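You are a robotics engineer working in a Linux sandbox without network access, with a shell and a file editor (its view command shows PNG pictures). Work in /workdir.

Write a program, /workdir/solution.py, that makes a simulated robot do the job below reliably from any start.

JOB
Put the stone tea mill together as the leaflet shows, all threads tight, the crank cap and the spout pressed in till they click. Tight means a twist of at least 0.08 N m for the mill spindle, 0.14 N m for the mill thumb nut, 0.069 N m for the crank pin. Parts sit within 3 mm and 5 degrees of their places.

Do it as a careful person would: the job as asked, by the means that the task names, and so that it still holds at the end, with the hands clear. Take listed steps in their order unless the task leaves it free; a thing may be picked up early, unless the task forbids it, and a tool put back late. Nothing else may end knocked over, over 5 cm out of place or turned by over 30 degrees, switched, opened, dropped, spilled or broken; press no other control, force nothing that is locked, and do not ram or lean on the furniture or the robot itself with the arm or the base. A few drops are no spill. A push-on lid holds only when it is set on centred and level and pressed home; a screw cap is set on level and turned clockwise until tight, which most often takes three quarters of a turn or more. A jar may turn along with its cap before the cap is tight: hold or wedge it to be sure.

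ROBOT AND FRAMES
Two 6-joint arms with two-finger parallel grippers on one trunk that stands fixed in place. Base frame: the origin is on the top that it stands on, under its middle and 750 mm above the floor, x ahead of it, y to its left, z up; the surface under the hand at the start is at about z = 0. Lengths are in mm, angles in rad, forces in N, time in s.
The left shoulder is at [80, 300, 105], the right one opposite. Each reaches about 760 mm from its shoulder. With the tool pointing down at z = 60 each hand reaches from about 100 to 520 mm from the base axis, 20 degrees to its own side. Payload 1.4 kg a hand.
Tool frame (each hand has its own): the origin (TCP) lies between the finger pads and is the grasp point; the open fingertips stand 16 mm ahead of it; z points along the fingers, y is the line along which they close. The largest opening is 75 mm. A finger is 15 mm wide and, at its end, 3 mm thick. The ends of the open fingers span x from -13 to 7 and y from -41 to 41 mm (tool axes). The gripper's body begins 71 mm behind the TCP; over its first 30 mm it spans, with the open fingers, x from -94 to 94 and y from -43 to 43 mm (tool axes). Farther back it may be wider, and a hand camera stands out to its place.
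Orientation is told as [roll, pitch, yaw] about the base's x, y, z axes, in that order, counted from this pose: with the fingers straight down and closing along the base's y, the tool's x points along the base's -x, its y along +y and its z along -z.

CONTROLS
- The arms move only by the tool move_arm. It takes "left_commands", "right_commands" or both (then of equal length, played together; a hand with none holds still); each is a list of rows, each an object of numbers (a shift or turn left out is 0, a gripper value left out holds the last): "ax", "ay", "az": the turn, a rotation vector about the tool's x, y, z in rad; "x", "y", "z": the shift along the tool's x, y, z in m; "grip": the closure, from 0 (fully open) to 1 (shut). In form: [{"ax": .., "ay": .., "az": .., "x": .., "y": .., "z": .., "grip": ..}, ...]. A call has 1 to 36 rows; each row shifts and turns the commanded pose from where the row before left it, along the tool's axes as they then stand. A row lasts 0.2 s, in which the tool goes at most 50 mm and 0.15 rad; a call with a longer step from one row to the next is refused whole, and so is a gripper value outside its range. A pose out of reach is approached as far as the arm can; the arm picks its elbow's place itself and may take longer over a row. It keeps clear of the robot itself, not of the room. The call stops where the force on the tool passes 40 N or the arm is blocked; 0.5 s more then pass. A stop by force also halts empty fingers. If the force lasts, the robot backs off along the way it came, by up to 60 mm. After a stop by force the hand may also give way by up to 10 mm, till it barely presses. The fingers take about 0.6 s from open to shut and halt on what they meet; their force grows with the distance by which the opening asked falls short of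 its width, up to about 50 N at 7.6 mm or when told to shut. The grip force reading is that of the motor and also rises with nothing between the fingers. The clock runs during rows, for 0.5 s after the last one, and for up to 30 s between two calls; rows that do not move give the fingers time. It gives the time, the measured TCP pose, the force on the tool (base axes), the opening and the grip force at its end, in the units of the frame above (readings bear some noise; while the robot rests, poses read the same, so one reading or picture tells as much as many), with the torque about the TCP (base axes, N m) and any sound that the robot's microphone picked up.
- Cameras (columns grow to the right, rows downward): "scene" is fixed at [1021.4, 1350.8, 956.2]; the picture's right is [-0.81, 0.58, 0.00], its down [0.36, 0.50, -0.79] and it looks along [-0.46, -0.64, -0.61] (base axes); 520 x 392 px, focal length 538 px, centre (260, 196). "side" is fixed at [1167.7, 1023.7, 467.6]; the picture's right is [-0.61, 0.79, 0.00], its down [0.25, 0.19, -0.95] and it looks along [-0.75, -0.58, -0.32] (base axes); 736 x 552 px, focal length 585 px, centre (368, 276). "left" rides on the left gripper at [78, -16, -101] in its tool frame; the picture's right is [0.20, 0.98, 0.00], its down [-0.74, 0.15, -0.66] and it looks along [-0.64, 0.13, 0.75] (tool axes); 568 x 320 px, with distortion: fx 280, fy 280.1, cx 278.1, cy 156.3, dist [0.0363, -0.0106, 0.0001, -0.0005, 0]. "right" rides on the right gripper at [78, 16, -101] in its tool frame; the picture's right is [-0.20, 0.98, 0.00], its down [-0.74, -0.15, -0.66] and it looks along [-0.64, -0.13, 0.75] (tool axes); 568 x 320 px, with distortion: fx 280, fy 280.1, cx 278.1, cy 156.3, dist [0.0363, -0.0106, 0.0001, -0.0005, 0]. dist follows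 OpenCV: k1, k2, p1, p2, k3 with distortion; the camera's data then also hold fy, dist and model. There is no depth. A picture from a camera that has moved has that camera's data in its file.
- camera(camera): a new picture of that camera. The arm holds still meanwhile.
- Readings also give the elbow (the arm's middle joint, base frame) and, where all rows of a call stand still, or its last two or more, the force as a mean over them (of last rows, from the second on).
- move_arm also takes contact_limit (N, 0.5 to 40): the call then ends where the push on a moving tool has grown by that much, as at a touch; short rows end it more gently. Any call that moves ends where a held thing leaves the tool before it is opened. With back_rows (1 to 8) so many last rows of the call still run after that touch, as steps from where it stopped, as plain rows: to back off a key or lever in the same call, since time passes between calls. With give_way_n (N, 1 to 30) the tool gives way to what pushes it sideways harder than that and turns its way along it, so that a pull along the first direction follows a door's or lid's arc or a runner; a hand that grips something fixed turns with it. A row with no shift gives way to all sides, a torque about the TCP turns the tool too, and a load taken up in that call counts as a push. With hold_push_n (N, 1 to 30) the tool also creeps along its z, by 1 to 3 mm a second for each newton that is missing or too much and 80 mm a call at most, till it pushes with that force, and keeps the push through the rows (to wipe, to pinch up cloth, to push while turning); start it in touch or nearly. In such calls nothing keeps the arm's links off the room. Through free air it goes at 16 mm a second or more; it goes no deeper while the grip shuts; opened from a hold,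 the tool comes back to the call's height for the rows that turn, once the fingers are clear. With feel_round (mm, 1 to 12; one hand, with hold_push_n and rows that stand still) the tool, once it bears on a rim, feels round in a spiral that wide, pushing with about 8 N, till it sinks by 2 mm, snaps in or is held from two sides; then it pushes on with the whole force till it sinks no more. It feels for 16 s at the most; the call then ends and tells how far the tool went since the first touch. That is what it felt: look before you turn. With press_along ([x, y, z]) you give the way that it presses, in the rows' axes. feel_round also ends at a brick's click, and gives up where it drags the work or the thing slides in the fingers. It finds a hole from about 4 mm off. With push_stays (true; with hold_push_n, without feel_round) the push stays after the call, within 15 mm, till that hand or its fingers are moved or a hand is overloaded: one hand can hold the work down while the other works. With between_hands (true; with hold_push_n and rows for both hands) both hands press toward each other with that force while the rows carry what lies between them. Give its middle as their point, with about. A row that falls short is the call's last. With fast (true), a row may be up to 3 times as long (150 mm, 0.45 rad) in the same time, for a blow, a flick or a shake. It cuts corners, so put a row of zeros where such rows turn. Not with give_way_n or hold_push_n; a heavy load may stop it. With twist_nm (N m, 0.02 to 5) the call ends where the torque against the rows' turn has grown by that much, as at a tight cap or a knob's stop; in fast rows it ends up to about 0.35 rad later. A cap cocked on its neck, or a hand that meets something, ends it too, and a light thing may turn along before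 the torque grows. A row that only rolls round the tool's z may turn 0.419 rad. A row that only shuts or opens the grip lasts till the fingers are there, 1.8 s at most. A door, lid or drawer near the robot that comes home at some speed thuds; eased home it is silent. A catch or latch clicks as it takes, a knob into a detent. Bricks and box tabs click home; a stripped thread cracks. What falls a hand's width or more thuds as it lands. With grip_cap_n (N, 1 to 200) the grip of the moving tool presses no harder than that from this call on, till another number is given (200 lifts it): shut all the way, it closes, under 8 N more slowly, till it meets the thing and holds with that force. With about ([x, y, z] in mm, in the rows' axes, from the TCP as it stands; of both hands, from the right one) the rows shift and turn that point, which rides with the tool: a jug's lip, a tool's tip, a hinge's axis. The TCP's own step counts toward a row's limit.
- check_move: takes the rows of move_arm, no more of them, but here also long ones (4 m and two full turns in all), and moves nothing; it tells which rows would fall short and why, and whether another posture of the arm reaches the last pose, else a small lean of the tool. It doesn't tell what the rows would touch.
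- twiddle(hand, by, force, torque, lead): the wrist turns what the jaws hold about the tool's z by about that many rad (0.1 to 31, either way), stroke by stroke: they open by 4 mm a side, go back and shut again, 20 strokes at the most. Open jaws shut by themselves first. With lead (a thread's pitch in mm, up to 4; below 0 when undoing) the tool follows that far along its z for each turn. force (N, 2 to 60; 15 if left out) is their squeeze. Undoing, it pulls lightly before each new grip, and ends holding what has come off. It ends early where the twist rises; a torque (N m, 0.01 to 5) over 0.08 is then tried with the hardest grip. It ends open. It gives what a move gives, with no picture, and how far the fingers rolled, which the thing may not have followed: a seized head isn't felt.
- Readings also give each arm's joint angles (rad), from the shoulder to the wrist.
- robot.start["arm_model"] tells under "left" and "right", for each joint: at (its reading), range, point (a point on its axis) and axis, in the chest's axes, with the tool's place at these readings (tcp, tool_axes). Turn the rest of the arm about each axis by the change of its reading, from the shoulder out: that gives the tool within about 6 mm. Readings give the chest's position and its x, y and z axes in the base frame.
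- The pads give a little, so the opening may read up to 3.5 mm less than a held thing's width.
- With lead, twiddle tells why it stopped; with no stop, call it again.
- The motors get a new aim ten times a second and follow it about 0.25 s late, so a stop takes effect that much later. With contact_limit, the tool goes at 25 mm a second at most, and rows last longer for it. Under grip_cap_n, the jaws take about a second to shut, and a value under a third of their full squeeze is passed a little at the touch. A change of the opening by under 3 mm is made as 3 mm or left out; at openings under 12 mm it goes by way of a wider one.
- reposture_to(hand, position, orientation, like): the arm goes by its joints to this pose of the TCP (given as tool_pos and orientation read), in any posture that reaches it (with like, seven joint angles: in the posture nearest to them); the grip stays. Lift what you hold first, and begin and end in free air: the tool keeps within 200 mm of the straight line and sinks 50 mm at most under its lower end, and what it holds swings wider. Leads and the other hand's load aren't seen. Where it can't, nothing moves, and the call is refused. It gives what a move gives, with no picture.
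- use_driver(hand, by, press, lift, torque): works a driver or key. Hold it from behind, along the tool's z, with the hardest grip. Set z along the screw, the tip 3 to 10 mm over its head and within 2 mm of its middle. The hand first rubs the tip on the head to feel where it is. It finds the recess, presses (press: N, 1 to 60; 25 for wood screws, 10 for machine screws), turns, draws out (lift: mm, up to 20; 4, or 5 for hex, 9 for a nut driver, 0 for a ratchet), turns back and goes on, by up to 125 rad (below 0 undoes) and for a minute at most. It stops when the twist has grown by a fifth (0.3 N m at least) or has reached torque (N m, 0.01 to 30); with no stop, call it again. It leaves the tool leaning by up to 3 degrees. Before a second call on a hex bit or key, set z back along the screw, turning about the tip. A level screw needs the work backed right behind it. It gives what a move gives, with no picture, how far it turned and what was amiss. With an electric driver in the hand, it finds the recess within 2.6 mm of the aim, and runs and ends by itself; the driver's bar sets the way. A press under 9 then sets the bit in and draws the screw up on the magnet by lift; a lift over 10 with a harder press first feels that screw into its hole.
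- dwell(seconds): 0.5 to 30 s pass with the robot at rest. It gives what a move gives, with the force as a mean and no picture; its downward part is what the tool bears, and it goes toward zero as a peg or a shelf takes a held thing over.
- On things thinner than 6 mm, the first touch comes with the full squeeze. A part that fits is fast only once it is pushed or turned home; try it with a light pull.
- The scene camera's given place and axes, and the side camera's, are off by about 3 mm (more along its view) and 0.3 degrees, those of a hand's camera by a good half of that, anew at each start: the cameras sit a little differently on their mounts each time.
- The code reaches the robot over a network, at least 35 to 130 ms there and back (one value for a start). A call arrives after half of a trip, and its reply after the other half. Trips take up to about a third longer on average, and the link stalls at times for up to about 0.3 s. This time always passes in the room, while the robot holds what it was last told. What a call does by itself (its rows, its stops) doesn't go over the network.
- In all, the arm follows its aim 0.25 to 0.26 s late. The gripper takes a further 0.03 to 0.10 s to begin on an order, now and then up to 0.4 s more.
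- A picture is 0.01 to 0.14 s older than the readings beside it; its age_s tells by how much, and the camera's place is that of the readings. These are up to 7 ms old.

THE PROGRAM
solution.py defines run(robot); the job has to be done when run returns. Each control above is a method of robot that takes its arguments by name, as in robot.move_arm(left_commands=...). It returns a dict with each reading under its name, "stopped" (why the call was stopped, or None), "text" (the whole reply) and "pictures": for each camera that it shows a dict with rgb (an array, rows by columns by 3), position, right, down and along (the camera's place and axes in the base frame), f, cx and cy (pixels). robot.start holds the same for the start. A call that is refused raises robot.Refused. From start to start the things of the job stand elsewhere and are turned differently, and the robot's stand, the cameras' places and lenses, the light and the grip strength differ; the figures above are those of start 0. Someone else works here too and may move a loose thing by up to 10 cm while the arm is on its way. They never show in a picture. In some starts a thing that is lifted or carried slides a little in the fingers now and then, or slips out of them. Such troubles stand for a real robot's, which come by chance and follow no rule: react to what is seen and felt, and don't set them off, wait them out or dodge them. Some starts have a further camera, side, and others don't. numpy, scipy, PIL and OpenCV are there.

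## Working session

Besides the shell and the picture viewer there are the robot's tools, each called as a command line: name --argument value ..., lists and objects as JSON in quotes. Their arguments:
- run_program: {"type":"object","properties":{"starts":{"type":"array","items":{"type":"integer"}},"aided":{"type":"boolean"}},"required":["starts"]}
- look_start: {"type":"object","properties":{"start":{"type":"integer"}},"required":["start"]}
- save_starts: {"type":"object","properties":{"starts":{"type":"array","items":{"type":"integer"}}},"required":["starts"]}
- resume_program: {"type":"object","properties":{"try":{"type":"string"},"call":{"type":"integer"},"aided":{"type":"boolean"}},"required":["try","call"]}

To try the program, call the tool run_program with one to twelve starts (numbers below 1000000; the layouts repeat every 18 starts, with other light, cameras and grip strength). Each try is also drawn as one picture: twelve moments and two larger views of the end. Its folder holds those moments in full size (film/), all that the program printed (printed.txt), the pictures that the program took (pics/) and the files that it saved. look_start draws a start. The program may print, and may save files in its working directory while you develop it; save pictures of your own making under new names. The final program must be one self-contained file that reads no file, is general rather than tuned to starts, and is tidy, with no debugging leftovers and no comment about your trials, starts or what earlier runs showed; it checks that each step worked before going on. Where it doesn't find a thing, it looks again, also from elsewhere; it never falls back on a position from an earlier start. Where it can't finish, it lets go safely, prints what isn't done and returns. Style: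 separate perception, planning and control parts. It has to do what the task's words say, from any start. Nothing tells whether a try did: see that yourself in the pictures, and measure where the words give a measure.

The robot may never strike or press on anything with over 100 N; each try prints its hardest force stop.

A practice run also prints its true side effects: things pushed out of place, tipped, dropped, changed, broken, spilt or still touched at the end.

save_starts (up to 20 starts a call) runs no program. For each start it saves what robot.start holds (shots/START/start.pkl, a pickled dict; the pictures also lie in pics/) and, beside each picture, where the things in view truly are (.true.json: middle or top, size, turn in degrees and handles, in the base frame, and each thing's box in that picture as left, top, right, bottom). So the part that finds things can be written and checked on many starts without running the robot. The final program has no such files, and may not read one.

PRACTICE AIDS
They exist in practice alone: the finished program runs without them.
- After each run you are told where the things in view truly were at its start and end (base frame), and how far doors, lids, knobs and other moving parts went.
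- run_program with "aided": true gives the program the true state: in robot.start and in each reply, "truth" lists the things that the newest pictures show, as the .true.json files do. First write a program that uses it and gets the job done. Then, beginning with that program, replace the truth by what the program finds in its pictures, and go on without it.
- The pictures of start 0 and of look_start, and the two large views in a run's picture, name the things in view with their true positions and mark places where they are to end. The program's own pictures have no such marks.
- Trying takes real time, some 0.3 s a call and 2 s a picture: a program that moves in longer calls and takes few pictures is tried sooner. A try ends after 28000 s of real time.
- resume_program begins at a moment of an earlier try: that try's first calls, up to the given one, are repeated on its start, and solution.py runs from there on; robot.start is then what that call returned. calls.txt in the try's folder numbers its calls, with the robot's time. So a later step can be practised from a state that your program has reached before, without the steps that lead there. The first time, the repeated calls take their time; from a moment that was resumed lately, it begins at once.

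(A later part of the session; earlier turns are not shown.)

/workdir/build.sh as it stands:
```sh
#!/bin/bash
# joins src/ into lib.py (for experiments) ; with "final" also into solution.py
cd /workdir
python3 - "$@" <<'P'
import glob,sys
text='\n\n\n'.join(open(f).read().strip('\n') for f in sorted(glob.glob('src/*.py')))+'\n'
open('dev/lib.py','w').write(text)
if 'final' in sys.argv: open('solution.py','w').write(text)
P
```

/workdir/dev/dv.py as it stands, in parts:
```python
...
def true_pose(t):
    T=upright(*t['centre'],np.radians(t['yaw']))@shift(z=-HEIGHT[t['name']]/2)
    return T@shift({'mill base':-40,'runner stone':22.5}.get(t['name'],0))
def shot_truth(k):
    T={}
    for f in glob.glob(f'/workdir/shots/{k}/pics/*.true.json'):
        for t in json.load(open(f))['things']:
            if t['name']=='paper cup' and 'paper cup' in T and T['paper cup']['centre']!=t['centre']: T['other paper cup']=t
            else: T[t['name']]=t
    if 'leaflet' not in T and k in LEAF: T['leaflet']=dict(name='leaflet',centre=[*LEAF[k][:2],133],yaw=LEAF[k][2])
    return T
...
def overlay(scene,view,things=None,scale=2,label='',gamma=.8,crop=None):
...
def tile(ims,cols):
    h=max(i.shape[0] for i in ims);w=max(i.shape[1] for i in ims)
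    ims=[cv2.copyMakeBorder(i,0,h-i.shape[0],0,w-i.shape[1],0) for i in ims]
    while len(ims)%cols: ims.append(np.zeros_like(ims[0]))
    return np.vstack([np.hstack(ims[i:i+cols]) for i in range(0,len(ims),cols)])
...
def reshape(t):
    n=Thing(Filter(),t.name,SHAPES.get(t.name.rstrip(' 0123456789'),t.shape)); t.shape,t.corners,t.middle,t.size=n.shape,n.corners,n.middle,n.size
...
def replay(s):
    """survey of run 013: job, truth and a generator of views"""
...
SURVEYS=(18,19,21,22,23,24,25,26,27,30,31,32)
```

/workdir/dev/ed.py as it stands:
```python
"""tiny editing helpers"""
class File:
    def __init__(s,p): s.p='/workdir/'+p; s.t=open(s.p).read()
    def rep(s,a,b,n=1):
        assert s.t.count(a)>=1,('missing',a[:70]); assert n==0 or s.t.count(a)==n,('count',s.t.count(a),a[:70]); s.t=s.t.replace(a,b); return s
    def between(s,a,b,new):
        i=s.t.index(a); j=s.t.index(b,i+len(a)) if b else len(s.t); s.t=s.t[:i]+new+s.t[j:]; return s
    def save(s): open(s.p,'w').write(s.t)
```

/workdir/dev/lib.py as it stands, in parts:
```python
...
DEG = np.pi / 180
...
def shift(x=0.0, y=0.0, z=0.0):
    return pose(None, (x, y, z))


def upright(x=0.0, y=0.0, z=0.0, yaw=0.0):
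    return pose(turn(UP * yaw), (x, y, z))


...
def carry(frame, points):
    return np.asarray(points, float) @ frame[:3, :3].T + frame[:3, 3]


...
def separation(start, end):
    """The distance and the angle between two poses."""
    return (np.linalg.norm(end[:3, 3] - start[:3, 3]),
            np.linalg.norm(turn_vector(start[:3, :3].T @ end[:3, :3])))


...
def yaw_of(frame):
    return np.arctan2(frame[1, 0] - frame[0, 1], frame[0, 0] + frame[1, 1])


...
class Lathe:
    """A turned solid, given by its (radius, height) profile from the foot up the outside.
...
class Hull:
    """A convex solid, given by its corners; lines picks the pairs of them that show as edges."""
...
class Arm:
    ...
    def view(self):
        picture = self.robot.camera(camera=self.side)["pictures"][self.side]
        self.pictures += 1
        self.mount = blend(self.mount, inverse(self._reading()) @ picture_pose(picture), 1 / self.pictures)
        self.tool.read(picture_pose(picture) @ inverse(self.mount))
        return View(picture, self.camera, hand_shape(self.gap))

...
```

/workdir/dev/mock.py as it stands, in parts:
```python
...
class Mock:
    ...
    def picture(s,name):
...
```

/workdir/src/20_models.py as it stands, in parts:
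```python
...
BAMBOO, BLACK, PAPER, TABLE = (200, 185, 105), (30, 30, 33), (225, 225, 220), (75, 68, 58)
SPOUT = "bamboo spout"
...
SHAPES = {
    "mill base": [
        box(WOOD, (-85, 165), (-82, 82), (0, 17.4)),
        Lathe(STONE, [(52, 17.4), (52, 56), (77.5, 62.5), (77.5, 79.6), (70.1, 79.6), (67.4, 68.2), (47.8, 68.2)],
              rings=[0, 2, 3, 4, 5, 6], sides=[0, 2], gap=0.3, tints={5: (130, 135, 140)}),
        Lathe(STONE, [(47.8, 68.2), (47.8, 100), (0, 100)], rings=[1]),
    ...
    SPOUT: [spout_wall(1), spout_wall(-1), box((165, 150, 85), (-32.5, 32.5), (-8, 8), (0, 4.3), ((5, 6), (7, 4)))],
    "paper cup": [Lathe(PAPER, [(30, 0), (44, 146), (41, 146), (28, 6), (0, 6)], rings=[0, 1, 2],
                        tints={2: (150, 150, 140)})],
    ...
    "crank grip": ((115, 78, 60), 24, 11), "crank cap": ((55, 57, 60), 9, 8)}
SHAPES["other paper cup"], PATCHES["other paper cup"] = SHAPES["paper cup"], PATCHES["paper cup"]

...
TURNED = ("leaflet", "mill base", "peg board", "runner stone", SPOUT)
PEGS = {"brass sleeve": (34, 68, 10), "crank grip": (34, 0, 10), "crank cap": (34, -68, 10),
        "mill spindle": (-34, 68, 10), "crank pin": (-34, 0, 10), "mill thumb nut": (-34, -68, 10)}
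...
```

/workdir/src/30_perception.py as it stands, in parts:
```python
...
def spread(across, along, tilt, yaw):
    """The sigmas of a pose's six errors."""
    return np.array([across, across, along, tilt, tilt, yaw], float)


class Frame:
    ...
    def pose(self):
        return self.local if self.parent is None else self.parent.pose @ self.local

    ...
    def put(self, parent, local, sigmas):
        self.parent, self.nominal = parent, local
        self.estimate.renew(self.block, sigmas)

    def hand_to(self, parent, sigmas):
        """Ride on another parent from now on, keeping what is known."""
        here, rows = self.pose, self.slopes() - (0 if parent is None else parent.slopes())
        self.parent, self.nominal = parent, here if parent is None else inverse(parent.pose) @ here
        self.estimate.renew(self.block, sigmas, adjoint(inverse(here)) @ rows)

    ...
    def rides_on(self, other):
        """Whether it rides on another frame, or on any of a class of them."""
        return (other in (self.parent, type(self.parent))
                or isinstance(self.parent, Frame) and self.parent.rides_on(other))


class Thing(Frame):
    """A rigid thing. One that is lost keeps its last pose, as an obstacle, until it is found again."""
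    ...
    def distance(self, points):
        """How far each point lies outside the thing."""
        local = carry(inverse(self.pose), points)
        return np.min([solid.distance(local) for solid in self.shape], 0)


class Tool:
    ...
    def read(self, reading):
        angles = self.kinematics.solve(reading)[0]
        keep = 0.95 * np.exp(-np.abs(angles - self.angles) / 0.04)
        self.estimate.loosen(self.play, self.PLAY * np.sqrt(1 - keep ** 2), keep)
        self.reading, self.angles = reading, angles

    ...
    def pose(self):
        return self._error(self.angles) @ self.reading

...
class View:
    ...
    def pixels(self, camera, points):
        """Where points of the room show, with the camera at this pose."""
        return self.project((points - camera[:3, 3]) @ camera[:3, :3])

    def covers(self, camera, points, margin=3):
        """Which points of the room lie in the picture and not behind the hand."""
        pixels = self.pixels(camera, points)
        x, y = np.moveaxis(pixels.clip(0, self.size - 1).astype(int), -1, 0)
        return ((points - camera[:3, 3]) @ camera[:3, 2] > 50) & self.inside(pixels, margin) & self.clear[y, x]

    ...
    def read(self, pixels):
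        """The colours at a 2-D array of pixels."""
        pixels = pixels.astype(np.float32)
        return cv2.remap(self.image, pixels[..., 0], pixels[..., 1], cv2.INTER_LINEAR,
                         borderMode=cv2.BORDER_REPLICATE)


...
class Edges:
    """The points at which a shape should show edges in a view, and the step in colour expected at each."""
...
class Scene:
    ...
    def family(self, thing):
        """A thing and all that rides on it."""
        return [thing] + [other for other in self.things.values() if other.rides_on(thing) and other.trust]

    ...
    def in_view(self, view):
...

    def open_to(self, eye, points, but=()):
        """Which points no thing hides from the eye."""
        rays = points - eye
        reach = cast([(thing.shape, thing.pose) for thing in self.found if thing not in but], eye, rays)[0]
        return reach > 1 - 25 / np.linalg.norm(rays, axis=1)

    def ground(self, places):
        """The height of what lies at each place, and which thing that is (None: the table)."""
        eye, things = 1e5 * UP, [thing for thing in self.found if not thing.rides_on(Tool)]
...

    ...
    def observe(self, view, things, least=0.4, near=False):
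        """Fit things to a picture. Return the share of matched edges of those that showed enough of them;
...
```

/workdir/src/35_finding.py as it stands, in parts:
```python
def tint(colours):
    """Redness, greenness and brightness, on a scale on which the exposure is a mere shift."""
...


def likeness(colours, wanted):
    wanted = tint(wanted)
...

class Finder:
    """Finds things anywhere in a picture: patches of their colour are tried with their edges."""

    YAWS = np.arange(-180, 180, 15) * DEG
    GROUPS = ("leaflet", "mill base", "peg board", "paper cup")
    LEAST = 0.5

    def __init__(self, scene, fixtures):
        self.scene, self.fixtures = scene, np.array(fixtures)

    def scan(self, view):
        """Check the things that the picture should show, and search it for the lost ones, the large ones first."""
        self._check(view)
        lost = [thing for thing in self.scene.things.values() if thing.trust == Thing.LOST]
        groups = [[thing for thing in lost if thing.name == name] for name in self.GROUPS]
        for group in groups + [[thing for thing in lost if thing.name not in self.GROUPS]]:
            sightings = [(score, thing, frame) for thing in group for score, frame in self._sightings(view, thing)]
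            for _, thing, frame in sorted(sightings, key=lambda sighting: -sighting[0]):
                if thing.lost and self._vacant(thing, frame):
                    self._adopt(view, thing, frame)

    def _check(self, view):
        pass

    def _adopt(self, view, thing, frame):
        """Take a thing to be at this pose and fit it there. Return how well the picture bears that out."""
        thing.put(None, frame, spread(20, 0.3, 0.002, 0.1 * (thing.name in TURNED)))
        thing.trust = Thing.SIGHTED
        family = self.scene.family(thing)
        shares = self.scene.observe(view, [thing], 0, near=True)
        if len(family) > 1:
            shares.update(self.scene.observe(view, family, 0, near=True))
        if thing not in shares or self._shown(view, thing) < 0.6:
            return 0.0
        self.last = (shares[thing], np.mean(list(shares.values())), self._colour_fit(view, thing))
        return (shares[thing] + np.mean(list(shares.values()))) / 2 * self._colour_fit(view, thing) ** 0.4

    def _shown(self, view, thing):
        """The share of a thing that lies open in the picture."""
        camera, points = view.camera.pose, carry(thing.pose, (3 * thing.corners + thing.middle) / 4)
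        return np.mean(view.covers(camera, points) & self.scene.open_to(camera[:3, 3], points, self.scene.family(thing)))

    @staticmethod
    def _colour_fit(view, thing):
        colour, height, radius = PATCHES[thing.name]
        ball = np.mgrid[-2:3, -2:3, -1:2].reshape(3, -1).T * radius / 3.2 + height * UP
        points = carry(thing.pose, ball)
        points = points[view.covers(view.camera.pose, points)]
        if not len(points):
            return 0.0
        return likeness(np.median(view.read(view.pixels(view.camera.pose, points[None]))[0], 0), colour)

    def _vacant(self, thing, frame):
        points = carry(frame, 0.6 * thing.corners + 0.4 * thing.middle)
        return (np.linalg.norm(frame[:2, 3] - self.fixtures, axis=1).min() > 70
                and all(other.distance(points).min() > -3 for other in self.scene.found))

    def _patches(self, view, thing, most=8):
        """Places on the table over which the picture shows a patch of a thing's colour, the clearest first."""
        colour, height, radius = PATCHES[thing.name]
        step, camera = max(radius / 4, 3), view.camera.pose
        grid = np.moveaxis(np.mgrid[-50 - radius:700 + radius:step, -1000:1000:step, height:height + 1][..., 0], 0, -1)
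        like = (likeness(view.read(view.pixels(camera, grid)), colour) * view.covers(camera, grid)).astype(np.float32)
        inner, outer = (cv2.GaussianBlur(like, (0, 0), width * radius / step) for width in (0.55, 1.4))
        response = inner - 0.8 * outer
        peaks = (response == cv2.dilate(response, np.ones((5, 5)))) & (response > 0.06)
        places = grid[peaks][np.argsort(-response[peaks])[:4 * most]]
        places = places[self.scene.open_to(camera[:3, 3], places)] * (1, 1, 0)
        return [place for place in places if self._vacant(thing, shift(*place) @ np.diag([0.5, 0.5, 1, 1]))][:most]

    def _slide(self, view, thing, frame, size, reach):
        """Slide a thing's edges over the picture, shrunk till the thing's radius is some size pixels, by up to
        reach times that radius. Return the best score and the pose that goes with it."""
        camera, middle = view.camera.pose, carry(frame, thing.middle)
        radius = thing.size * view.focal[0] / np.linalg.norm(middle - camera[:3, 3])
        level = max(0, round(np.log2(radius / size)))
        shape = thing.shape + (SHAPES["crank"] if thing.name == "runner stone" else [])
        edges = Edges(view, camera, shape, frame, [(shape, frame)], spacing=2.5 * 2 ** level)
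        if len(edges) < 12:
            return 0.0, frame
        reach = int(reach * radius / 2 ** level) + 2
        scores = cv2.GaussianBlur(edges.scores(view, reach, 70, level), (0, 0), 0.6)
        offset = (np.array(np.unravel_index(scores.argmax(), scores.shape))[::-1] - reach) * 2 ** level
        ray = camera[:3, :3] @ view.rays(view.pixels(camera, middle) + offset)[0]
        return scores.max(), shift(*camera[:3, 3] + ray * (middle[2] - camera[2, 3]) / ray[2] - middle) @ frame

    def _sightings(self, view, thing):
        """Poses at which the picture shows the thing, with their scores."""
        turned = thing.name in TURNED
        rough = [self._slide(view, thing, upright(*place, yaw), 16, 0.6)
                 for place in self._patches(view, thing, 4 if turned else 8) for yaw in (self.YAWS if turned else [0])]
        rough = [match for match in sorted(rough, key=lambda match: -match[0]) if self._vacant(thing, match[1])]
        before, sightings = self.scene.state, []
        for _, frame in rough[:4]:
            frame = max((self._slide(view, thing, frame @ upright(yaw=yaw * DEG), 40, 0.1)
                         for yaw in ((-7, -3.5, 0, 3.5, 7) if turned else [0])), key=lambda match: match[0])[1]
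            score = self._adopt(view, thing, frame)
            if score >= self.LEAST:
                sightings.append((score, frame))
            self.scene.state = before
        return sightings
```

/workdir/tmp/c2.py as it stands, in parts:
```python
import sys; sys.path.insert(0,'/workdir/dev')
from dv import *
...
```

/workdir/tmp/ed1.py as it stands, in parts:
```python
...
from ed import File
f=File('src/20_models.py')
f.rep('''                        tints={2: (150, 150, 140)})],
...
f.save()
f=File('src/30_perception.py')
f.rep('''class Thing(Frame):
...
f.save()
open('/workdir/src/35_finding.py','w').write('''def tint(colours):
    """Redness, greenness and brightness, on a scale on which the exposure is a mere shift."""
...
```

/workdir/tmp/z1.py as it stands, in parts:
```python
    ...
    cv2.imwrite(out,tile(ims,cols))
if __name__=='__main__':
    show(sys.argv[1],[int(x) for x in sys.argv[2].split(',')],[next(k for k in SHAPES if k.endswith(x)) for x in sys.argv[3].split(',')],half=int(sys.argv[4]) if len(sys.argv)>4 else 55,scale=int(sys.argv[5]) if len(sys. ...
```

```bash
cd /workdir && cat > tmp/ed2.py <<'E'
import sys; sys.path.insert(0,'/workdir/dev')
from ed import File
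f=File('src/20_models.py')
f.between('''    "paper cup": [Lathe(PAPER''','''SHAPES["other paper cup"]''','''    "paper cup": [Lathe(PAPER, [(30, 0), (46.2, 147.5), (45, 147.5), (28, 6), (0, 6)], rings=[0, 1],
                        tints={2: (165, 165, 158)})],
    "leaflet": [Hull(PAPER, [(x, y + back, z) for back in (0, 3) for x, y, z in
                             ((-210.5, -96.5, 4), (210.5, -96.5, 4), (210.5, 53, 266), (-210.5, 53, 266))],
                     ((0, 1), (1, 2), (2, 3), (3, 0)))],
}

# The patch by which a thing is spotted: its colour in the pictures, its middle and its radius.
PATCHES = {
    "leaflet": ((195, 203, 205), (0, -25, 130), 110), "mill base": ((205, 178, 135), (105, 0, 17), 55),
    "peg board": ((205, 178, 135), (0, 0, 10), 60), "runner stone": ((166, 175, 172), (0, 0, 28), 45),
    "paper cup": ((160, 168, 165), (0, 0, 100), 38), "copper hopper": ((90, 46, 18), (0, 0, 33), 25),
    "hopper lid": ((170, 123, 109), (0, 0, 14), 25), "powder bowl": ((165, 176, 177), (0, 0, 25), 24),
    "powder sieve": ((150, 164, 176), (0, 0, 13), 24), SPOUT: ((160, 153, 110), (0, 0, 10), 11),
    "mill spindle": ((150, 138, 115), (0, 0, 25), 7), "brass sleeve": ((155, 115, 55), (0, 0, 22), 10),
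    "mill thumb nut": ((205, 185, 110), (0, 0, 12), 10), "crank pin": ((160, 150, 135), (0, 0, 28), 7),
    "crank grip": ((115, 78, 60), (0, 0, 24), 11), "crank cap": ((55, 57, 60), (0, 0, 9), 8)}
''')
f.save()
f=File('src/35_finding.py')
f.between('class Finder:',None,'''class Finder:
    """Finds things anywhere in a picture: patches of their colour are tried with their edges."""

    LARGE = (("leaflet",), ("mill base",), ("peg board",), ("paper cup", "other paper cup"))
    LEVELS = (0, 10, 17.4, 68.2, 100, 131.1)
    YAWS = np.arange(-180, 180, 15) * DEG
    CELLS = np.moveaxis(np.mgrid[80:500:5.0, -800:800:5.0, :1][..., 0], 0, -1)
    LIKELY, CERTAIN = 0.5, 0.68

    def __init__(self, scene, fixtures):
        self.scene, self.fixtures, self.scores = scene, np.array(fixtures), {}
        self.dark, self.sightings = np.zeros((2, *self.CELLS.shape[:2]), np.float32)

    def scan(self, view):
        """Fit the things that are sure to a picture, and search it for all others, the large ones first."""
        scene = self.scene
        scene.observe(view, [thing for thing in scene.in_view(view)
                             if thing.trust == Thing.SURE and not thing.rides_on(Tool)], 0.5)
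        small = [name for name in PATCHES if name not in sum(self.LARGE, ())]
        for names in (*self.LARGE, small):
            for thing in (scene[name] for name in names):
                if thing.trust == Thing.SIGHTED and thing.parent and not thing.lost:
                    self._check(view, thing)
            self._search(view, [thing for thing in map(scene.things.get, names) if thing.trust == Thing.LOST
                                or thing.trust == Thing.SIGHTED and not thing.parent])
        self._note_gaps(view)

    def flaws(self, places):
        """How likely the table is, round each place, to have a gap that a small part could fall into."""
        flaws = cv2.blur((self.dark + 0.05) / (self.sightings + 0.5), (17, 17))
        rows, columns = np.round((places - self.CELLS[0, 0])[:, :2] / 5).astype(int).T
        return flaws[rows.clip(0, len(flaws) - 1), columns.clip(0, flaws.shape[1] - 1)]

    def _note_gaps(self, view):
        camera = view.camera.pose
        shown = view.covers(camera, self.CELLS)
        shown[shown] = self.scene.open_to(camera[:3, 3], self.CELLS[shown], tolerance=3)
        brightness = (40 * tint(view.read(view.pixels(camera, self.CELLS)))[..., 2]).astype(np.uint8)
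        self.dark += shown & (brightness + 16.0 < cv2.medianBlur(brightness, 15))
        self.sightings += shown

    def _check(self, view, thing):
        """Settle whether a thing still sits on another one."""
        if self._shown(view, thing) > 0.5 and self._sharp(view, thing):
            fits = self.scene.observe(view, [thing], 0.5).get(thing, 0) >= 0.5
            thing.trust = Thing.SURE if fits else Thing.LOST

    def _search(self, view, things):
        """Let the things compete for the places at which the picture shows one of them."""
        former = {thing: thing.pose for thing in things if thing.trust}
        expected = [thing for thing in former if self._shown(view, thing) > 0.9 and self._sharp(view, thing)]
        for thing in things:
            thing.trust = Thing.LOST
        matches = []
        for thing in things:
            for score, frame in self._matches(view, thing, former.get(thing)):
                stays = thing in former and separation(former[thing], frame)[0] < 50
                if stays or thing not in former or thing in expected or score > self.scores.get(thing, 0):
                    matches.append((score + 0.01 * (thing in former) * (1 if stays else -1), thing, frame))
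        for _, thing, frame in sorted(matches, key=lambda match: -match[0]):
            if thing.trust == Thing.LOST and self._vacant(thing, frame):
                self.scores[thing] = self._adopt(view, thing, frame)
                if self.scores[thing] >= self.CERTAIN and self._sharp(view, thing):
                    thing.trust = Thing.SURE
        for thing in former:
            if thing.trust == Thing.LOST and thing not in expected and self._vacant(thing, thing.pose):
                thing.trust = Thing.SIGHTED

    def _adopt(self, view, thing, frame):
        """Take a thing to be at this pose and fit it there. Return how well the picture bears that out."""
        support = self.scene.ground(frame[None, :3, 3])[1][0] if frame[2, 3] > 1 else None
        thing.put(None, frame, spread(20, 0.3, 0.002, 0.1 * (thing.name in TURNED)))
        thing.trust, family = Thing.SIGHTED, self.scene.family(thing)
        shares = self.scene.observe(view, [thing], 0, near=True)
        if len(family) > 1:
            shares.update(self.scene.observe(view, family, 0, near=True))
        if support:
            thing.hand_to(support, np.zeros(6))
        if thing not in shares or self._shown(view, thing) < 0.6:
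            return 0.0
        self.last = (shares[thing], np.mean(list(shares.values())), self._colour_fit(view, thing))
        return (shares[thing] + np.mean(list(shares.values()))) / 2 * self._colour_fit(view, thing) ** 0.4

    def _shown(self, view, thing):
        """The share of a thing that lies open in the picture."""
        camera, points = view.camera.pose, carry(thing.pose, (3 * thing.corners + thing.middle) / 4)
        return np.mean(view.covers(camera, points)
                       & self.scene.open_to(camera[:3, 3], points, self.scene.family(thing)))

    @staticmethod
    def _sharp(view, thing):
        scale = view.focal[0] / np.linalg.norm(carry(thing.pose, thing.middle) - view.camera.pose[:3, 3])
        return scale > 0.6 or scale * thing.size > 35

    @staticmethod
    def _colour_fit(view, thing):
        colour, middle, radius = PATCHES[thing.name]
        points = carry(thing.pose, np.mgrid[-3:4, -3:4, -1:2].reshape(3, -1).T * radius / 4 + middle)
        camera = view.camera.pose
        fits = likeness(view.read(view.pixels(camera, points[None]))[0], colour)[view.covers(camera, points)]
        return np.percentile(fits, 65) if len(fits) else 0.0

    def _vacant(self, thing, frame):
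        points = carry(frame, 0.6 * thing.corners + 0.4 * thing.middle)
        return (np.linalg.norm(frame[:2, 3] - self.fixtures, axis=1).min() > 70
                and all(other.distance(points).min() > -3 for other in self.scene.found))

    def _patches(self, view, thing):
        """Where in the room the picture shows a patch of a thing's colour, the clearest first."""
        colour, (_, _, height), radius = PATCHES[thing.name]
        step, camera = max(radius / 4, 3), view.camera.pose
        grid = np.mgrid[-60 - radius:700 + radius:step, -1050:1050:step, height:height + 1]
        grid = np.moveaxis(grid[..., 0], 0, -1)
        like = (likeness(view.read(view.pixels(camera, grid)), colour) * view.covers(camera, grid)).astype(np.float32)
        inner, outer = (cv2.GaussianBlur(like, (0, 0), width * radius / step) for width in (0.55, 1.4))
        response = inner - 0.8 * outer
        peaks = (response == cv2.dilate(response, np.ones((5, 5)))) & (response > 0.06)
        eye, levels = camera[:3, 3], np.array(self.LEVELS[:1] if thing.size > 70 else self.LEVELS)
        rays = grid[peaks][np.argsort(-response[peaks])[:40], None] - eye
        places = (eye + rays * (1 - levels / (eye[2] - height))[:, None]).reshape(-1, 3)
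        borne = np.abs(self.scene.ground(places)[0] + height - places[:, 2]) < 2
        return places[borne & self.scene.open_to(eye, places, tolerance=radius)]

    def _slide(self, view, thing, frame, size, reach):
        """Slide a thing's edges over the picture, shrunk till the thing's radius is some size pixels, by up to
        reach times that radius. Return the best score and the pose that goes with it."""
        camera, middle = view.camera.pose, carry(frame, thing.middle)
        radius = thing.size * view.focal[0] / np.linalg.norm(middle - camera[:3, 3])
        level = max(0, round(np.log2(radius / size)))
        shape = thing.shape + (SHAPES["crank"] if thing.name == "runner stone" else [])
        edges = Edges(view, camera, shape, frame, [(shape, frame)], spacing=2.5 * 2 ** level)
        if len(edges) < 12:
            return 0.0, frame
        reach = int(reach * radius / 2 ** level) + 2
        scores = cv2.GaussianBlur(edges.scores(view, reach, 70, level), (0, 0), 0.6)
        offset = (np.array(np.unravel_index(scores.argmax(), scores.shape))[::-1] - reach) * 2 ** level
        ray = camera[:3, :3] @ view.rays(view.pixels(camera, middle) + offset)[0]
        return scores.max(), shift(*camera[:3, 3] + ray * (middle[2] - camera[2, 3]) / ray[2] - middle) @ frame

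    def _matches(self, view, thing, former):
        """Poses at which the picture shows the thing, with their scores."""
        turned, patch = thing.name in TURNED, np.array(PATCHES[thing.name][1])
        frames = [upright(*place, yaw) @ shift(*-patch) for place in self._patches(view, thing)[:4 if turned else 10]
                  for yaw in (self.YAWS if turned else [0])] + [former] * (former is not None)
        rough = sorted((self._slide(view, thing, frame, 16, 0.6) for frame in frames), key=lambda match: -match[0])
        before, matches = self.scene.state, []
        for frame in itertools.islice((frame for score, frame in rough if score and self._vacant(thing, frame)), 4):
            frame = max((self._slide(view, thing, frame @ upright(yaw=yaw * DEG), 40, 0.1)
                         for yaw in ((-7, -3.5, 0, 3.5, 7) if turned else [0])), key=lambda match: match[0])[1]
            matches.append((self._adopt(view, thing, frame), frame))
            self.scene.state = before
        return [match for match in matches if match[0] >= self.LIKELY]
''')
f.save()
f=File('src/30_perception.py')
f.rep('''    def open_to(self, eye, points, but=()):''','''    def open_to(self, eye, points, but=(), tolerance=25):''')
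f.rep('''        return reach > 1 - 25 / np.linalg.norm(rays, axis=1)''','''        return reach > 1 - tolerance / np.linalg.norm(rays, axis=1)''')
f.save()
E
python3 tmp/ed2.py && ./build.sh && cat > tmp/d2.py <<'E'
import sys; sys.path.insert(0,'/workdir/dev')
from dv import *
def error(t,TR):
    names=[n for n in TR if n.endswith('cup')] if t.name.endswith('cup') else [t.name]*(t.name in TR)
    return min([separation(true_pose(TR[n])@upright(yaw=0 if t.name in TURNED else yaw_of(t.pose)-np.radians(TR[n]['yaw'])),t.pose) for n in names] or [(999,9)])
def status(F,TR,names=None):
    line=''
    for n in names or PATCHES:
        t=F.scene[n]
        if n in PEGS and not names: continue
        if t.lost: line+=' %s:-'%n.split()[-1][:5]; continue
        e=error(t,TR); line+=' %s:%s%.2f%s'%(n.split()[-1][:5],'?!'[t.trust-1],F.scores.get(t,0),'' if e[0]<30 and e[1]<.2 else ' WRONG(%.0f,%.0f,%.0f)'%(*t.pose[:2,3],e[1]/DEG))
    return line
if __name__=='__main__':
  for s in map(int,sys.argv[1:]) if sys.argv[1:] else SURVEYS:
    job,truth,views=replay(s); TR=shot_truth(s%18); F=Finder(job.scene,[(0,0),(60,300),(60,-300)]); t0=time.process_time(); last=''; ims=[]
    for i,(side,v) in enumerate(views):
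        F.scan(v); line=status(F,TR); ims.append(overlay(job.scene,v,job.scene.found,1,f'{s} {i}'))
        if line!=last: print('%d %2d %s%s'%(s,i,side[0],line))
        last=line
    print('   cpu %.0f'%(time.process_time()-t0),flush=True)
    cv2.imwrite(f'tmp/sv{s}.jpg',tile(ims,3)); cv2.imwrite(f'tmp/gap{s}.png',cv2.resize(np.vstack([F.dark/(F.sightings+.01),F.flaws(F.CELLS.reshape(-1,3)).reshape(F.dark.shape)*4]).clip(0,1)*255,None,fx=1.5,fy=1.5))
E
export OMP_NUM_THREADS=1; python3 tmp/d2.py 18 19 21 22 23 24 > tmp/o1.txt 2>&1 & python3 tmp/d2.py 25 26 27 30 31 32 > tmp/o2.txt 2>&1; wait; cat tmp/o1.txt tmp/o2.txt
```

```text
18  0 s leafl:!0.87 base:!0.92 board:!0.85 stone:?0.55 WRONG(287,482,161) cup:?0.87 hoppe:?0.55 lid:?0.96 bowl:?0.59 sieve:?0.64 spout:?0.59 cup:?0.77
18  1 l leafl:!0.87 base:!0.92 board:!0.85 stone:?0.55 WRONG(287,482,161) cup:?0.87 hoppe:?0.55 lid:?0.96 bowl:?0.59 sieve:?0.64 spout:?0.59 cup:!0.96
18  2 l leafl:!0.87 base:!0.92 board:!0.85 stone:?0.55 WRONG(287,482,161) cup:?0.87 hoppe:?0.55 lid:?0.96 bowl:?0.63 sieve:?0.90 spout:?0.59 cup:!0.96
18  3 l leafl:!0.87 base:!0.92 board:!0.85 stone:?0.55 WRONG(287,481,161) cup:?0.87 hoppe:?0.55 lid:?0.93 bowl:?0.63 sieve:?0.90 spout:?0.89 cup:!0.96
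18  4 l leafl:!0.87 base:!0.92 board:!0.85 stone:?0.55 WRONG(288,481,161) cup:?0.87 hoppe:?0.57 lid:?0.93 bowl:?0.63 sieve:?0.90 spout:?0.89 cup:!0.96
18  6 r leafl:!0.87 base:!0.92 board:!0.85 stone:?0.55 WRONG(288,481,161) cup:!0.88 hoppe:?0.57 lid:?0.93 bowl:?0.63 sieve:?0.90 spout:?0.89 cup:!0.96
18  7 r leafl:!0.87 base:!0.92 board:!0.85 stone:?0.55 WRONG(287,481,161) cup:!0.88 hoppe:?0.57 lid:?0.93 bowl:?0.63 sieve:?0.90 spout:?0.89 cup:!0.96
18  8 r leafl:!0.87 base:!0.92 board:!0.85 stone:?0.55 WRONG(285,480,161) cup:!0.88 hoppe:?0.57 lid:?0.93 bowl:?0.63 sieve:?0.90 spout:?0.89 cup:!0.96
18 10 l leafl:!0.87 base:!0.92 board:!0.85 stone:- cup:!0.88 hoppe:?0.57 lid:?0.93 bowl:?0.81 sieve:?0.95 spout:?0.73 cup:!0.96
   cpu 39
[ WARN:0@40.260] global loadsave.cpp:1063 imwrite_ Unsupported depth image for selected encoder is fallbacked to CV_8U.
19  0 s leafl:!0.81 base:!0.82 board:!0.80 stone:- cup:?0.93 hoppe:?0.59 lid:?0.96 bowl:- sieve:?0.69 WRONG(58,130,0) spout:?0.62 cup:?0.88 WRONG(210,693,0)
19  1 r leafl:!0.81 base:!0.82 board:!0.80 stone:- cup:?0.93 hoppe:?0.59 lid:?0.96 bowl:?0.88 sieve:- spout:?0.89 cup:?0.88 WRONG(212,693,0)
19  2 r leafl:!0.81 base:!0.82 board:!0.80 stone:- cup:?0.93 hoppe:?0.54 lid:?0.82 bowl:?0.88 sieve:- spout:?0.89 cup:?0.88 WRONG(209,693,0)
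19  4 l leafl:!0.81 base:!0.82 board:!0.80 stone:- cup:!0.90 hoppe:?0.54 lid:?0.82 bowl:?0.88 sieve:- spout:?0.89 cup:!0.86 WRONG(222,681,0)
19  5 l leafl:!0.81 base:!0.82 board:!0.80 stone:?0.91 cup:!0.90 hoppe:?0.50 lid:?0.76 bowl:?0.85 sieve:?0.55 WRONG(340,-11,0) spout:?0.80 WRONG(173,-128,178) cup:!0.86 WRONG(216,684,0)
19  6 l leafl:!0.81 base:!0.82 board:!0.80 stone:?0.91 cup:!0.90 hoppe:?0.50 lid:?0.76 bowl:?0.85 sieve:?0.55 WRONG(342,-12,0) spout:?0.80 WRONG(174,-128,178) cup:!0.86 WRONG(212,690,0)
19  7 l leafl:!0.81 base:!0.82 board:!0.80 stone:?0.91 cup:!0.90 hoppe:?0.50 lid:?0.76 bowl:?0.85 sieve:?0.55 WRONG(342,-12,0) spout:?0.80 WRONG(174,-128,178) cup:!0.86 WRONG(211,691,0)
19  8 l leafl:!0.81 base:!0.82 board:!0.80 stone:?0.80 cup:!0.90 hoppe:?0.50 lid:?0.76 bowl:?0.98 sieve:?0.55 WRONG(342,-12,0) spout:?0.76 cup:!0.86 WRONG(211,691,0)
19  9 r leafl:!0.81 base:!0.82 board:!0.80 stone:?0.80 cup:!0.90 hoppe:?0.50 lid:?0.89 bowl:?0.98 sieve:?0.55 WRONG(342,-12,0) spout:?0.71 cup:!0.86 WRONG(211,691,0)
19 10 r leafl:!0.81 base:!0.82 board:!0.80 stone:?0.80 cup:!0.90 hoppe:?0.50 lid:?0.89 bowl:!0.79 sieve:?0.55 WRONG(342,-12,0) spout:?0.71 cup:!0.86 WRONG(211,692,0)
   cpu 47
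21  0 s leafl:- base:!0.90 board:!0.89 stone:- cup:?0.99 hoppe:- lid:?0.83 bowl:?0.71 sieve:?0.83 spout:?0.75 cup:?0.98
21  1 l leafl:- base:!0.90 board:!0.89 stone:- cup:!0.79 hoppe:- lid:?0.83 bowl:?0.71 sieve:!0.90 spout:?0.75 cup:?0.26 WRONG(376,-319,0)
21  2 l leafl:- base:!0.90 board:!0.89 stone:- cup:!0.79 hoppe:- lid:?0.83 bowl:?0.75 sieve:!0.90 spout:?0.85 cup:?0.26
21  4 l leafl:- base:!0.90 board:!0.89 stone:- cup:!0.79 hoppe:!0.80 lid:?0.75 bowl:?0.75 sieve:!0.90 spout:?0.85 cup:?0.26
21  6 r leafl:- base:!0.90 board:!0.89 stone:- cup:!0.79 hoppe:!0.80 lid:?0.75 bowl:?0.75 sieve:!0.90 spout:?0.85 cup:!0.84
21  7 r leafl:- base:!0.90 board:!0.89 stone:- cup:!0.79 hoppe:!0.80 lid:?0.75 bowl:?0.75 sieve:!0.90 spout:?0.68 cup:!0.84
21 10 l leafl:- base:!0.90 board:!0.89 stone:- cup:!0.79 hoppe:!0.80 lid:!0.72 bowl:?0.75 sieve:!0.90 spout:?0.68 cup:!0.84
21 11 l leafl:- base:!0.90 board:!0.89 stone:- cup:!0.79 hoppe:!0.80 lid:!0.72 bowl:?0.84 sieve:!0.90 spout:?0.68 cup:!0.84
   cpu 47
22  0 s leafl:!0.96 base:!0.90 board:!0.92 stone:?0.62 WRONG(294,545,27) cup:?0.96 hoppe:?0.67 lid:?0.99 bowl:?0.69 sieve:?0.70 spout:?0.51 cup:?0.95
22  1 l leafl:!0.96 base:!0.90 board:!0.92 stone:?0.62 WRONG(294,545,27) cup:?0.96 hoppe:?0.67 lid:?0.99 bowl:?0.69 sieve:?0.70 spout:?0.51 cup:!0.97
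22  2 l leafl:!0.96 base:!0.90 board:!0.92 stone:?0.62 WRONG(293,547,27) cup:?0.96 hoppe:?0.67 lid:?0.99 bowl:?0.98 sieve:?0.99 spout:?0.51 cup:!0.97
22  3 l leafl:!0.96 base:!0.90 board:!0.92 stone:?0.72 cup:?0.96 hoppe:?0.67 lid:?0.93 bowl:?0.98 sieve:?0.99 spout:?0.87 cup:!0.97
22  4 l leafl:!0.96 base:!0.90 board:!0.92 stone:?0.72 cup:!0.94 hoppe:?0.67 lid:?0.93 bowl:?0.77 sieve:?0.99 spout:?0.87 cup:!0.97
22  7 r leafl:!0.96 base:!0.90 board:!0.92 stone:?0.63 cup:!0.94 hoppe:?0.67 lid:?0.92 bowl:?0.77 sieve:?0.99 spout:?0.67 cup:!0.97
22 10 l leafl:!0.96 base:!0.90 board:!0.92 stone:?0.63 cup:!0.94 hoppe:!0.74 lid:?0.72 bowl:?0.77 sieve:?0.99 spout:?0.67 cup:!0.97
22 11 l leafl:!0.96 base:!0.90 board:!0.92 stone:?0.68 cup:!0.94 hoppe:!0.74 lid:?0.72 bowl:?0.77 sieve:?0.91 spout:?0.87 cup:!0.97
   cpu 43
23  0 s leafl:!0.88 base:!0.84 board:!0.80 stone:?0.57 WRONG(294,550,36) cup:?0.89 hoppe:?0.65 lid:?0.87 bowl:?0.59 sieve:?0.66 spout:?0.72 cup:?0.84
23  1 l leafl:!0.88 base:!0.84 board:!0.80 stone:?0.57 WRONG(294,550,36) cup:?0.89 hoppe:?0.65 lid:?0.87 bowl:?0.59 sieve:?0.66 spout:?0.72 cup:!0.89
23  2 l leafl:!0.88 base:!0.84 board:!0.80 stone:?0.57 WRONG(294,550,36) cup:?0.89 hoppe:?0.65 lid:?0.87 bowl:?0.75 sieve:?0.73 spout:?0.54 cup:!0.89
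23  3 l leafl:!0.88 base:!0.84 board:!0.80 stone:- cup:?0.89 hoppe:?0.70 lid:?0.79 bowl:?0.75 sieve:?0.73 spout:?0.71 cup:!0.89
23  4 l leafl:!0.88 base:!0.84 board:!0.80 stone:- cup:!0.84 hoppe:?0.70 lid:?0.79 bowl:?0.75 sieve:?0.73 spout:?0.71 cup:!0.89
23  7 r leafl:!0.88 base:!0.84 board:!0.80 stone:?0.54 WRONG(365,816,48) cup:!0.84 hoppe:?0.70 lid:?0.81 bowl:?0.75 sieve:?0.73 spout:?0.71 cup:!0.89
23  8 r leafl:!0.88 base:!0.84 board:!0.80 stone:?0.54 WRONG(364,815,48) cup:!0.84 hoppe:?0.70 lid:?0.81 bowl:?0.75 sieve:?0.73 spout:?0.71 cup:!0.89
23 10 l leafl:!0.88 base:!0.84 board:!0.80 stone:?0.54 WRONG(364,815,48) cup:!0.84 hoppe:?0.65 lid:?0.75 bowl:?0.75 sieve:?0.73 spout:?0.71 cup:!0.89
23 11 r leafl:!0.88 base:!0.84 board:!0.80 stone:?0.54 WRONG(364,815,48) cup:!0.84 hoppe:?0.65 lid:?0.75 bowl:?0.50 sieve:?0.71 spout:?0.71 cup:!0.89
   cpu 49
24  0 s leafl:!0.88 base:!0.87 board:!0.91 stone:- cup:?0.97 hoppe:?0.54 lid:?0.82 bowl:?0.63 sieve:?0.70 spout:?0.54 cup:?0.89
24  1 l leafl:!0.88 base:!0.87 board:!0.91 stone:- cup:?0.97 hoppe:?0.54 lid:?0.82 bowl:?0.63 sieve:?0.70 spout:?0.54 cup:!0.96
24  2 l leafl:!0.88 base:!0.87 board:!0.91 stone:- cup:?0.97 hoppe:?0.54 lid:?0.82 bowl:?0.85 sieve:?0.89 spout:?0.74 cup:!0.96
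24  3 l leafl:!0.88 base:!0.87 board:!0.91 stone:- cup:?0.97 hoppe:?0.63 lid:?0.80 bowl:?0.85 sieve:?0.89 spout:?0.75 cup:!0.96
24  5 l leafl:!0.88 base:!0.87 board:!0.91 stone:- cup:!0.92 hoppe:?0.63 lid:?0.80 bowl:?0.85 sieve:?0.89 spout:?0.75 cup:!0.96
24  7 r leafl:!0.88 base:!0.87 board:!0.91 stone:- cup:!0.92 hoppe:?0.63 lid:?0.82 bowl:?0.85 sieve:?0.89 spout:?0.75 cup:!0.96
24 11 l leafl:!0.88 base:!0.87 board:!0.91 stone:- cup:!0.92 hoppe:?0.75 lid:?0.80 bowl:?0.85 sieve:?0.89 spout:?0.75 cup:!0.96
   cpu 50
25  0 s leafl:!0.95 base:!0.92 board:!0.89 stone:- cup:?0.94 hoppe:- lid:?0.79 bowl:- sieve:?0.74 WRONG(208,-24,0) spout:?0.70 cup:-
25  1 r leafl:!0.95 base:!0.92 board:!0.89 stone:- cup:?0.94 hoppe:- lid:?0.79 bowl:- sieve:?0.74 WRONG(207,-24,0) spout:?0.70 cup:-
25  2 r leafl:!0.95 base:!0.92 board:!0.89 stone:- cup:!0.94 hoppe:- lid:?0.79 bowl:!0.86 sieve:?0.50 WRONG(274,805,0) spout:?0.70 cup:!0.69
25  3 r leafl:!0.95 base:!0.92 board:!0.89 stone:- cup:!0.94 hoppe:?0.51 lid:?0.90 bowl:!0.86 sieve:?0.50 WRONG(269,808,0) spout:?0.70 cup:!0.69
25  4 r leafl:!0.95 base:!0.92 board:!0.89 stone:?0.60 WRONG(248,-627,144) cup:!0.94 hoppe:?0.51 lid:?0.90 bowl:!0.86 sieve:?0.50 WRONG(269,808,0) spout:?0.70 cup:!0.69
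25  5 l leafl:!0.95 base:!0.92 board:!0.89 stone:?0.60 WRONG(249,-628,144) cup:!0.94 hoppe:?0.51 lid:?0.90 bowl:!0.86 sieve:?0.50 WRONG(274,807,0) spout:?0.70 cup:!0.69
25  6 l leafl:!0.95 base:!0.92 board:!0.89 stone:?0.66 cup:!0.94 hoppe:?0.51 lid:?0.74 bowl:!0.86 sieve:?0.57 spout:?0.57 cup:!0.69
25  9 r leafl:!0.95 base:!0.92 board:!0.89 stone:?0.66 cup:!0.94 hoppe:?0.51 lid:?0.74 bowl:!0.86 sieve:?0.57 spout:!0.85 cup:!0.69
25 10 r leafl:!0.95 base:!0.92 board:!0.89 stone:?0.68 cup:!0.94 hoppe:?0.53 lid:?0.93 bowl:!0.86 sieve:?0.57 spout:!0.85 cup:!0.69
25 11 r leafl:!0.95 base:!0.92 board:!0.89 stone:?0.68 cup:!0.94 hoppe:?0.53 lid:?0.93 bowl:!0.86 sieve:!0.98 spout:!0.85 cup:!0.69
   cpu 47
[ WARN:0@47.590] global loadsave.cpp:1063 imwrite_ Unsupported depth image for selected encoder is fallbacked to CV_8U.
26  0 s leafl:!0.95 base:!0.88 board:!0.94 stone:- cup:!0.88 hoppe:- lid:?0.93 bowl:- sieve:- spout:?0.66 cup:-
26  1 r leafl:!0.95 base:!0.88 board:!0.94 stone:- cup:!0.88 hoppe:- lid:?0.93 bowl:?0.86 sieve:?0.83 spout:?0.66 cup:-
26  2 r leafl:!0.95 base:!0.88 board:!0.94 stone:- cup:!0.88 hoppe:?0.63 lid:?0.94 bowl:?0.86 sieve:?0.83 spout:?0.66 cup:-
26  3 r leafl:!0.95 base:!0.88 board:!0.94 stone:!0.75 WRONG(191,-372,168) cup:!0.88 hoppe:?0.63 lid:?0.94 bowl:?0.86 sieve:?0.83 spout:?0.66 cup:-
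26  4 l leafl:!0.95 base:!0.88 board:!0.94 stone:!0.75 WRONG(190,-372,168) cup:!0.88 hoppe:?0.63 lid:?0.94 bowl:?0.86 sieve:?0.83 spout:?0.66 cup:!0.83 WRONG(217,644,0)
26  5 l leafl:!0.95 base:!0.88 board:!0.94 stone:!0.75 WRONG(189,-373,168) cup:!0.88 hoppe:?0.63 lid:?0.94 bowl:?0.86 sieve:?0.83 spout:?0.80 cup:!0.83 WRONG(208,644,0)
26  6 l leafl:!0.95 base:!0.88 board:!0.94 stone:!0.75 WRONG(189,-372,168) cup:!0.88 hoppe:?0.63 lid:?0.94 bowl:?0.83 sieve:?0.83 spout:?0.80 cup:!0.83 WRONG(208,644,0)
26  7 l leafl:!0.95 base:!0.88 board:!0.94 stone:!0.75 WRONG(189,-372,168) cup:!0.88 hoppe:?0.63 lid:?0.94 bowl:?0.83 sieve:?0.83 spout:?0.80 cup:!0.83 WRONG(207,644,0)
26  8 l leafl:!0.95 base:!0.88 board:!0.94 stone:!0.75 WRONG(191,-373,168) cup:!0.88 hoppe:?0.56 lid:?0.83 bowl:?0.83 sieve:?0.83 spout:?0.80 cup:!0.83 WRONG(207,644,0)
26 11 r leafl:!0.95 base:!0.88 board:!0.94 stone:!0.75 WRONG(191,-373,168) cup:!0.88 hoppe:?0.56 lid:?0.83 bowl:?0.85 sieve:?0.83 spout:?0.80 cup:!0.83 WRONG(208,644,0)
   cpu 36
27  0 s leafl:!0.90 base:!0.83 board:!0.82 stone:?0.48 WRONG(327,548,13) cup:?0.88 hoppe:?0.72 lid:?0.79 bowl:?0.69 sieve:?0.68 spout:?0.72 cup:?0.86
27  1 l leafl:!0.90 base:!0.83 board:!0.82 stone:?0.48 WRONG(327,548,13) cup:?0.88 hoppe:?0.72 lid:?0.79 bowl:?0.69 sieve:?0.68 spout:?0.72 cup:!0.93
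27  2 l leafl:!0.90 base:!0.83 board:!0.82 stone:?0.48 WRONG(326,548,13) cup:?0.88 hoppe:?0.72 lid:?0.79 bowl:?0.96 sieve:?0.98 spout:?0.72 cup:!0.93
27  3 l leafl:!0.90 base:!0.83 board:!0.82 stone:?0.76 WRONG(422,820,32) cup:?0.88 hoppe:?0.72 lid:?0.79 bowl:?0.96 sieve:?0.98 spout:?0.71 cup:!0.93
27  4 l leafl:!0.90 base:!0.83 board:!0.82 stone:?0.76 WRONG(422,819,32) cup:?0.88 hoppe:!0.77 lid:?0.74 bowl:?0.96 sieve:?0.98 spout:?0.71 cup:!0.93
27  6 r leafl:!0.90 base:!0.83 board:!0.82 stone:?0.76 WRONG(422,820,32) cup:!0.80 hoppe:!0.77 lid:?0.74 bowl:?0.96 sieve:?0.98 spout:?0.71 cup:!0.93
27  7 r leafl:!0.90 base:!0.83 board:!0.82 stone:?0.76 WRONG(421,819,32) cup:!0.80 hoppe:!0.77 lid:?0.74 bowl:?0.96 sieve:?0.98 spout:?0.71 cup:!0.93
27  9 r leafl:!0.90 base:!0.83 board:!0.82 stone:?0.76 WRONG(420,819,32) cup:!0.80 hoppe:!0.77 lid:?0.74 bowl:?0.78 sieve:?0.91 spout:?0.71 cup:!0.93
27 10 r leafl:!0.90 base:!0.83 board:!0.82 stone:?0.57 cup:!0.80 hoppe:!0.77 lid:?0.68 bowl:?0.78 sieve:?0.65 spout:?0.71 cup:!0.93
   cpu 45
30  0 s leafl:!0.90 base:!0.90 board:!0.90 stone:- cup:!0.86 hoppe:- lid:?0.82 bowl:- sieve:?0.91 spout:?0.74 cup:-
30  1 r leafl:!0.90 base:!0.90 board:!0.90 stone:- cup:!0.86 hoppe:- lid:?0.82 bowl:?0.89 sieve:?0.84 spout:?0.74 cup:-
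30  2 r leafl:!0.90 base:!0.90 board:!0.90 stone:- cup:!0.86 hoppe:?0.71 lid:?0.94 bowl:?0.89 sieve:?0.84 spout:?0.74 cup:-
30  3 r leafl:!0.90 base:!0.90 board:!0.90 stone:!0.78 cup:!0.86 hoppe:?0.71 lid:?0.94 bowl:?0.89 sieve:?0.84 spout:?0.74 cup:-
30  5 l leafl:!0.90 base:!0.90 board:!0.90 stone:!0.78 cup:!0.86 hoppe:?0.71 lid:?0.79 bowl:?0.89 sieve:?0.84 spout:?0.74 cup:-
30  7 l leafl:!0.90 base:!0.90 board:!0.90 stone:!0.78 cup:!0.86 hoppe:?0.71 lid:?0.79 bowl:?0.89 sieve:?0.84 spout:?0.74 cup:!0.97 WRONG(210,591,0)
30  8 r leafl:!0.90 base:!0.90 board:!0.90 stone:!0.78 cup:!0.86 hoppe:?0.76 lid:?0.79 bowl:?0.89 sieve:?0.84 spout:?0.74 cup:!0.97 WRONG(210,591,0)
30 10 r leafl:!0.90 base:!0.90 board:!0.90 stone:!0.78 cup:!0.86 hoppe:?0.76 lid:?0.79 bowl:?0.79 sieve:?0.85 spout:?0.74 cup:!0.97 WRONG(212,590,0)
30 11 r leafl:!0.90 base:!0.90 board:!0.90 stone:!0.78 cup:!0.86 hoppe:?0.55 lid:?0.91 bowl:?0.79 sieve:?0.85 spout:?0.74 cup:!0.97 WRONG(212,590,0)
   cpu 30
31  0 s leafl:?0.63 WRONG(735,-107,179) base:- board:- stone:- cup:!0.92 hoppe:- lid:?0.87 bowl:?0.87 sieve:?0.58 WRONG(173,-353,0) spout:?0.66 cup:-
31  2 l leafl:?0.63 WRONG(735,-107,179) base:- board:- stone:- cup:!0.92 hoppe:- lid:?0.87 bowl:?0.87 sieve:?0.68 WRONG(478,-623,0) spout:?0.78 cup:-
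31  3 l leafl:?0.63 WRONG(739,-110,179) base:- board:- stone:- cup:!0.92 hoppe:- lid:?0.87 bowl:?0.87 sieve:?0.68 WRONG(480,-624,0) spout:?0.78 cup:!0.95 WRONG(166,640,0)
31  6 r leafl:?0.63 WRONG(739,-110,179) base:- board:- stone:!0.76 WRONG(176,-362,169) cup:!0.92 hoppe:- lid:?0.87 bowl:?0.87 sieve:?0.68 WRONG(480,-624,0) spout:?0.78 cup:!0.95 WRONG(166,640,0)
31  7 r leafl:!0.96 base:!0.87 board:- stone:!0.76 WRONG(167,-362,169) cup:!0.92 hoppe:- lid:?0.87 bowl:?0.87 sieve:?0.68 WRONG(480,-624,0) spout:?0.78 cup:!0.95 WRONG(166,640,0)
31  8 r leafl:!0.96 base:!0.87 board:- stone:!0.76 WRONG(165,-362,169) cup:!0.92 hoppe:- lid:?0.87 bowl:?0.81 sieve:?0.68 WRONG(478,-627,0) spout:?0.78 cup:!0.95 WRONG(167,642,0)
31  9 l leafl:!0.96 base:!0.87 board:- stone:!0.76 WRONG(166,-362,169) cup:!0.92 hoppe:- lid:?0.87 bowl:?0.81 sieve:?0.68 WRONG(476,-629,0) spout:?0.78 cup:!0.95 WRONG(166,642,0)
31 10 l leafl:!0.96 base:!0.87 board:- stone:!0.76 WRONG(166,-359,169) cup:!0.92 hoppe:- lid:?0.87 bowl:?0.81 sieve:?0.88 spout:?0.78 cup:!0.95 WRONG(166,642,0)
   cpu 61
32  0 s leafl:!0.85 base:!0.92 board:!0.94 stone:- cup:?0.96 hoppe:- lid:?0.74 bowl:- sieve:?0.86 WRONG(518,149,0) spout:?0.87 cup:?0.00
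32  1 l leafl:!0.85 base:!0.92 board:!0.94 stone:- cup:?0.96 hoppe:- lid:?0.74 bowl:- sieve:?0.86 WRONG(518,149,0) spout:?0.87 cup:!0.92 WRONG(392,-260,0)
32  2 l leafl:!0.85 base:!0.92 board:!0.94 stone:- cup:!0.89 hoppe:- lid:?0.74 bowl:?0.91 sieve:?0.93 spout:?0.87 cup:!0.92
32  3 l leafl:!0.85 base:!0.92 board:!0.94 stone:?0.70 cup:!0.89 hoppe:- lid:?0.93 bowl:?0.91 sieve:?0.93 spout:?0.88 cup:!0.92
32  5 r leafl:!0.85 base:!0.92 board:!0.94 stone:?0.68 cup:!0.89 hoppe:- lid:?0.59 bowl:?0.91 sieve:?0.81 spout:?0.77 cup:!0.92
32  9 l leafl:!0.85 base:!0.92 board:!0.94 stone:?0.68 cup:!0.89 hoppe:- lid:?0.59 bowl:?0.92 sieve:?0.87 spout:?0.76 cup:!0.92
32 11 r leafl:!0.85 base:!0.92 board:!0.94 stone:?0.68 cup:!0.89 hoppe:- lid:?0.59 bowl:?0.92 sieve:?0.94 spout:?0.76 cup:!0.92
   cpu 51
```

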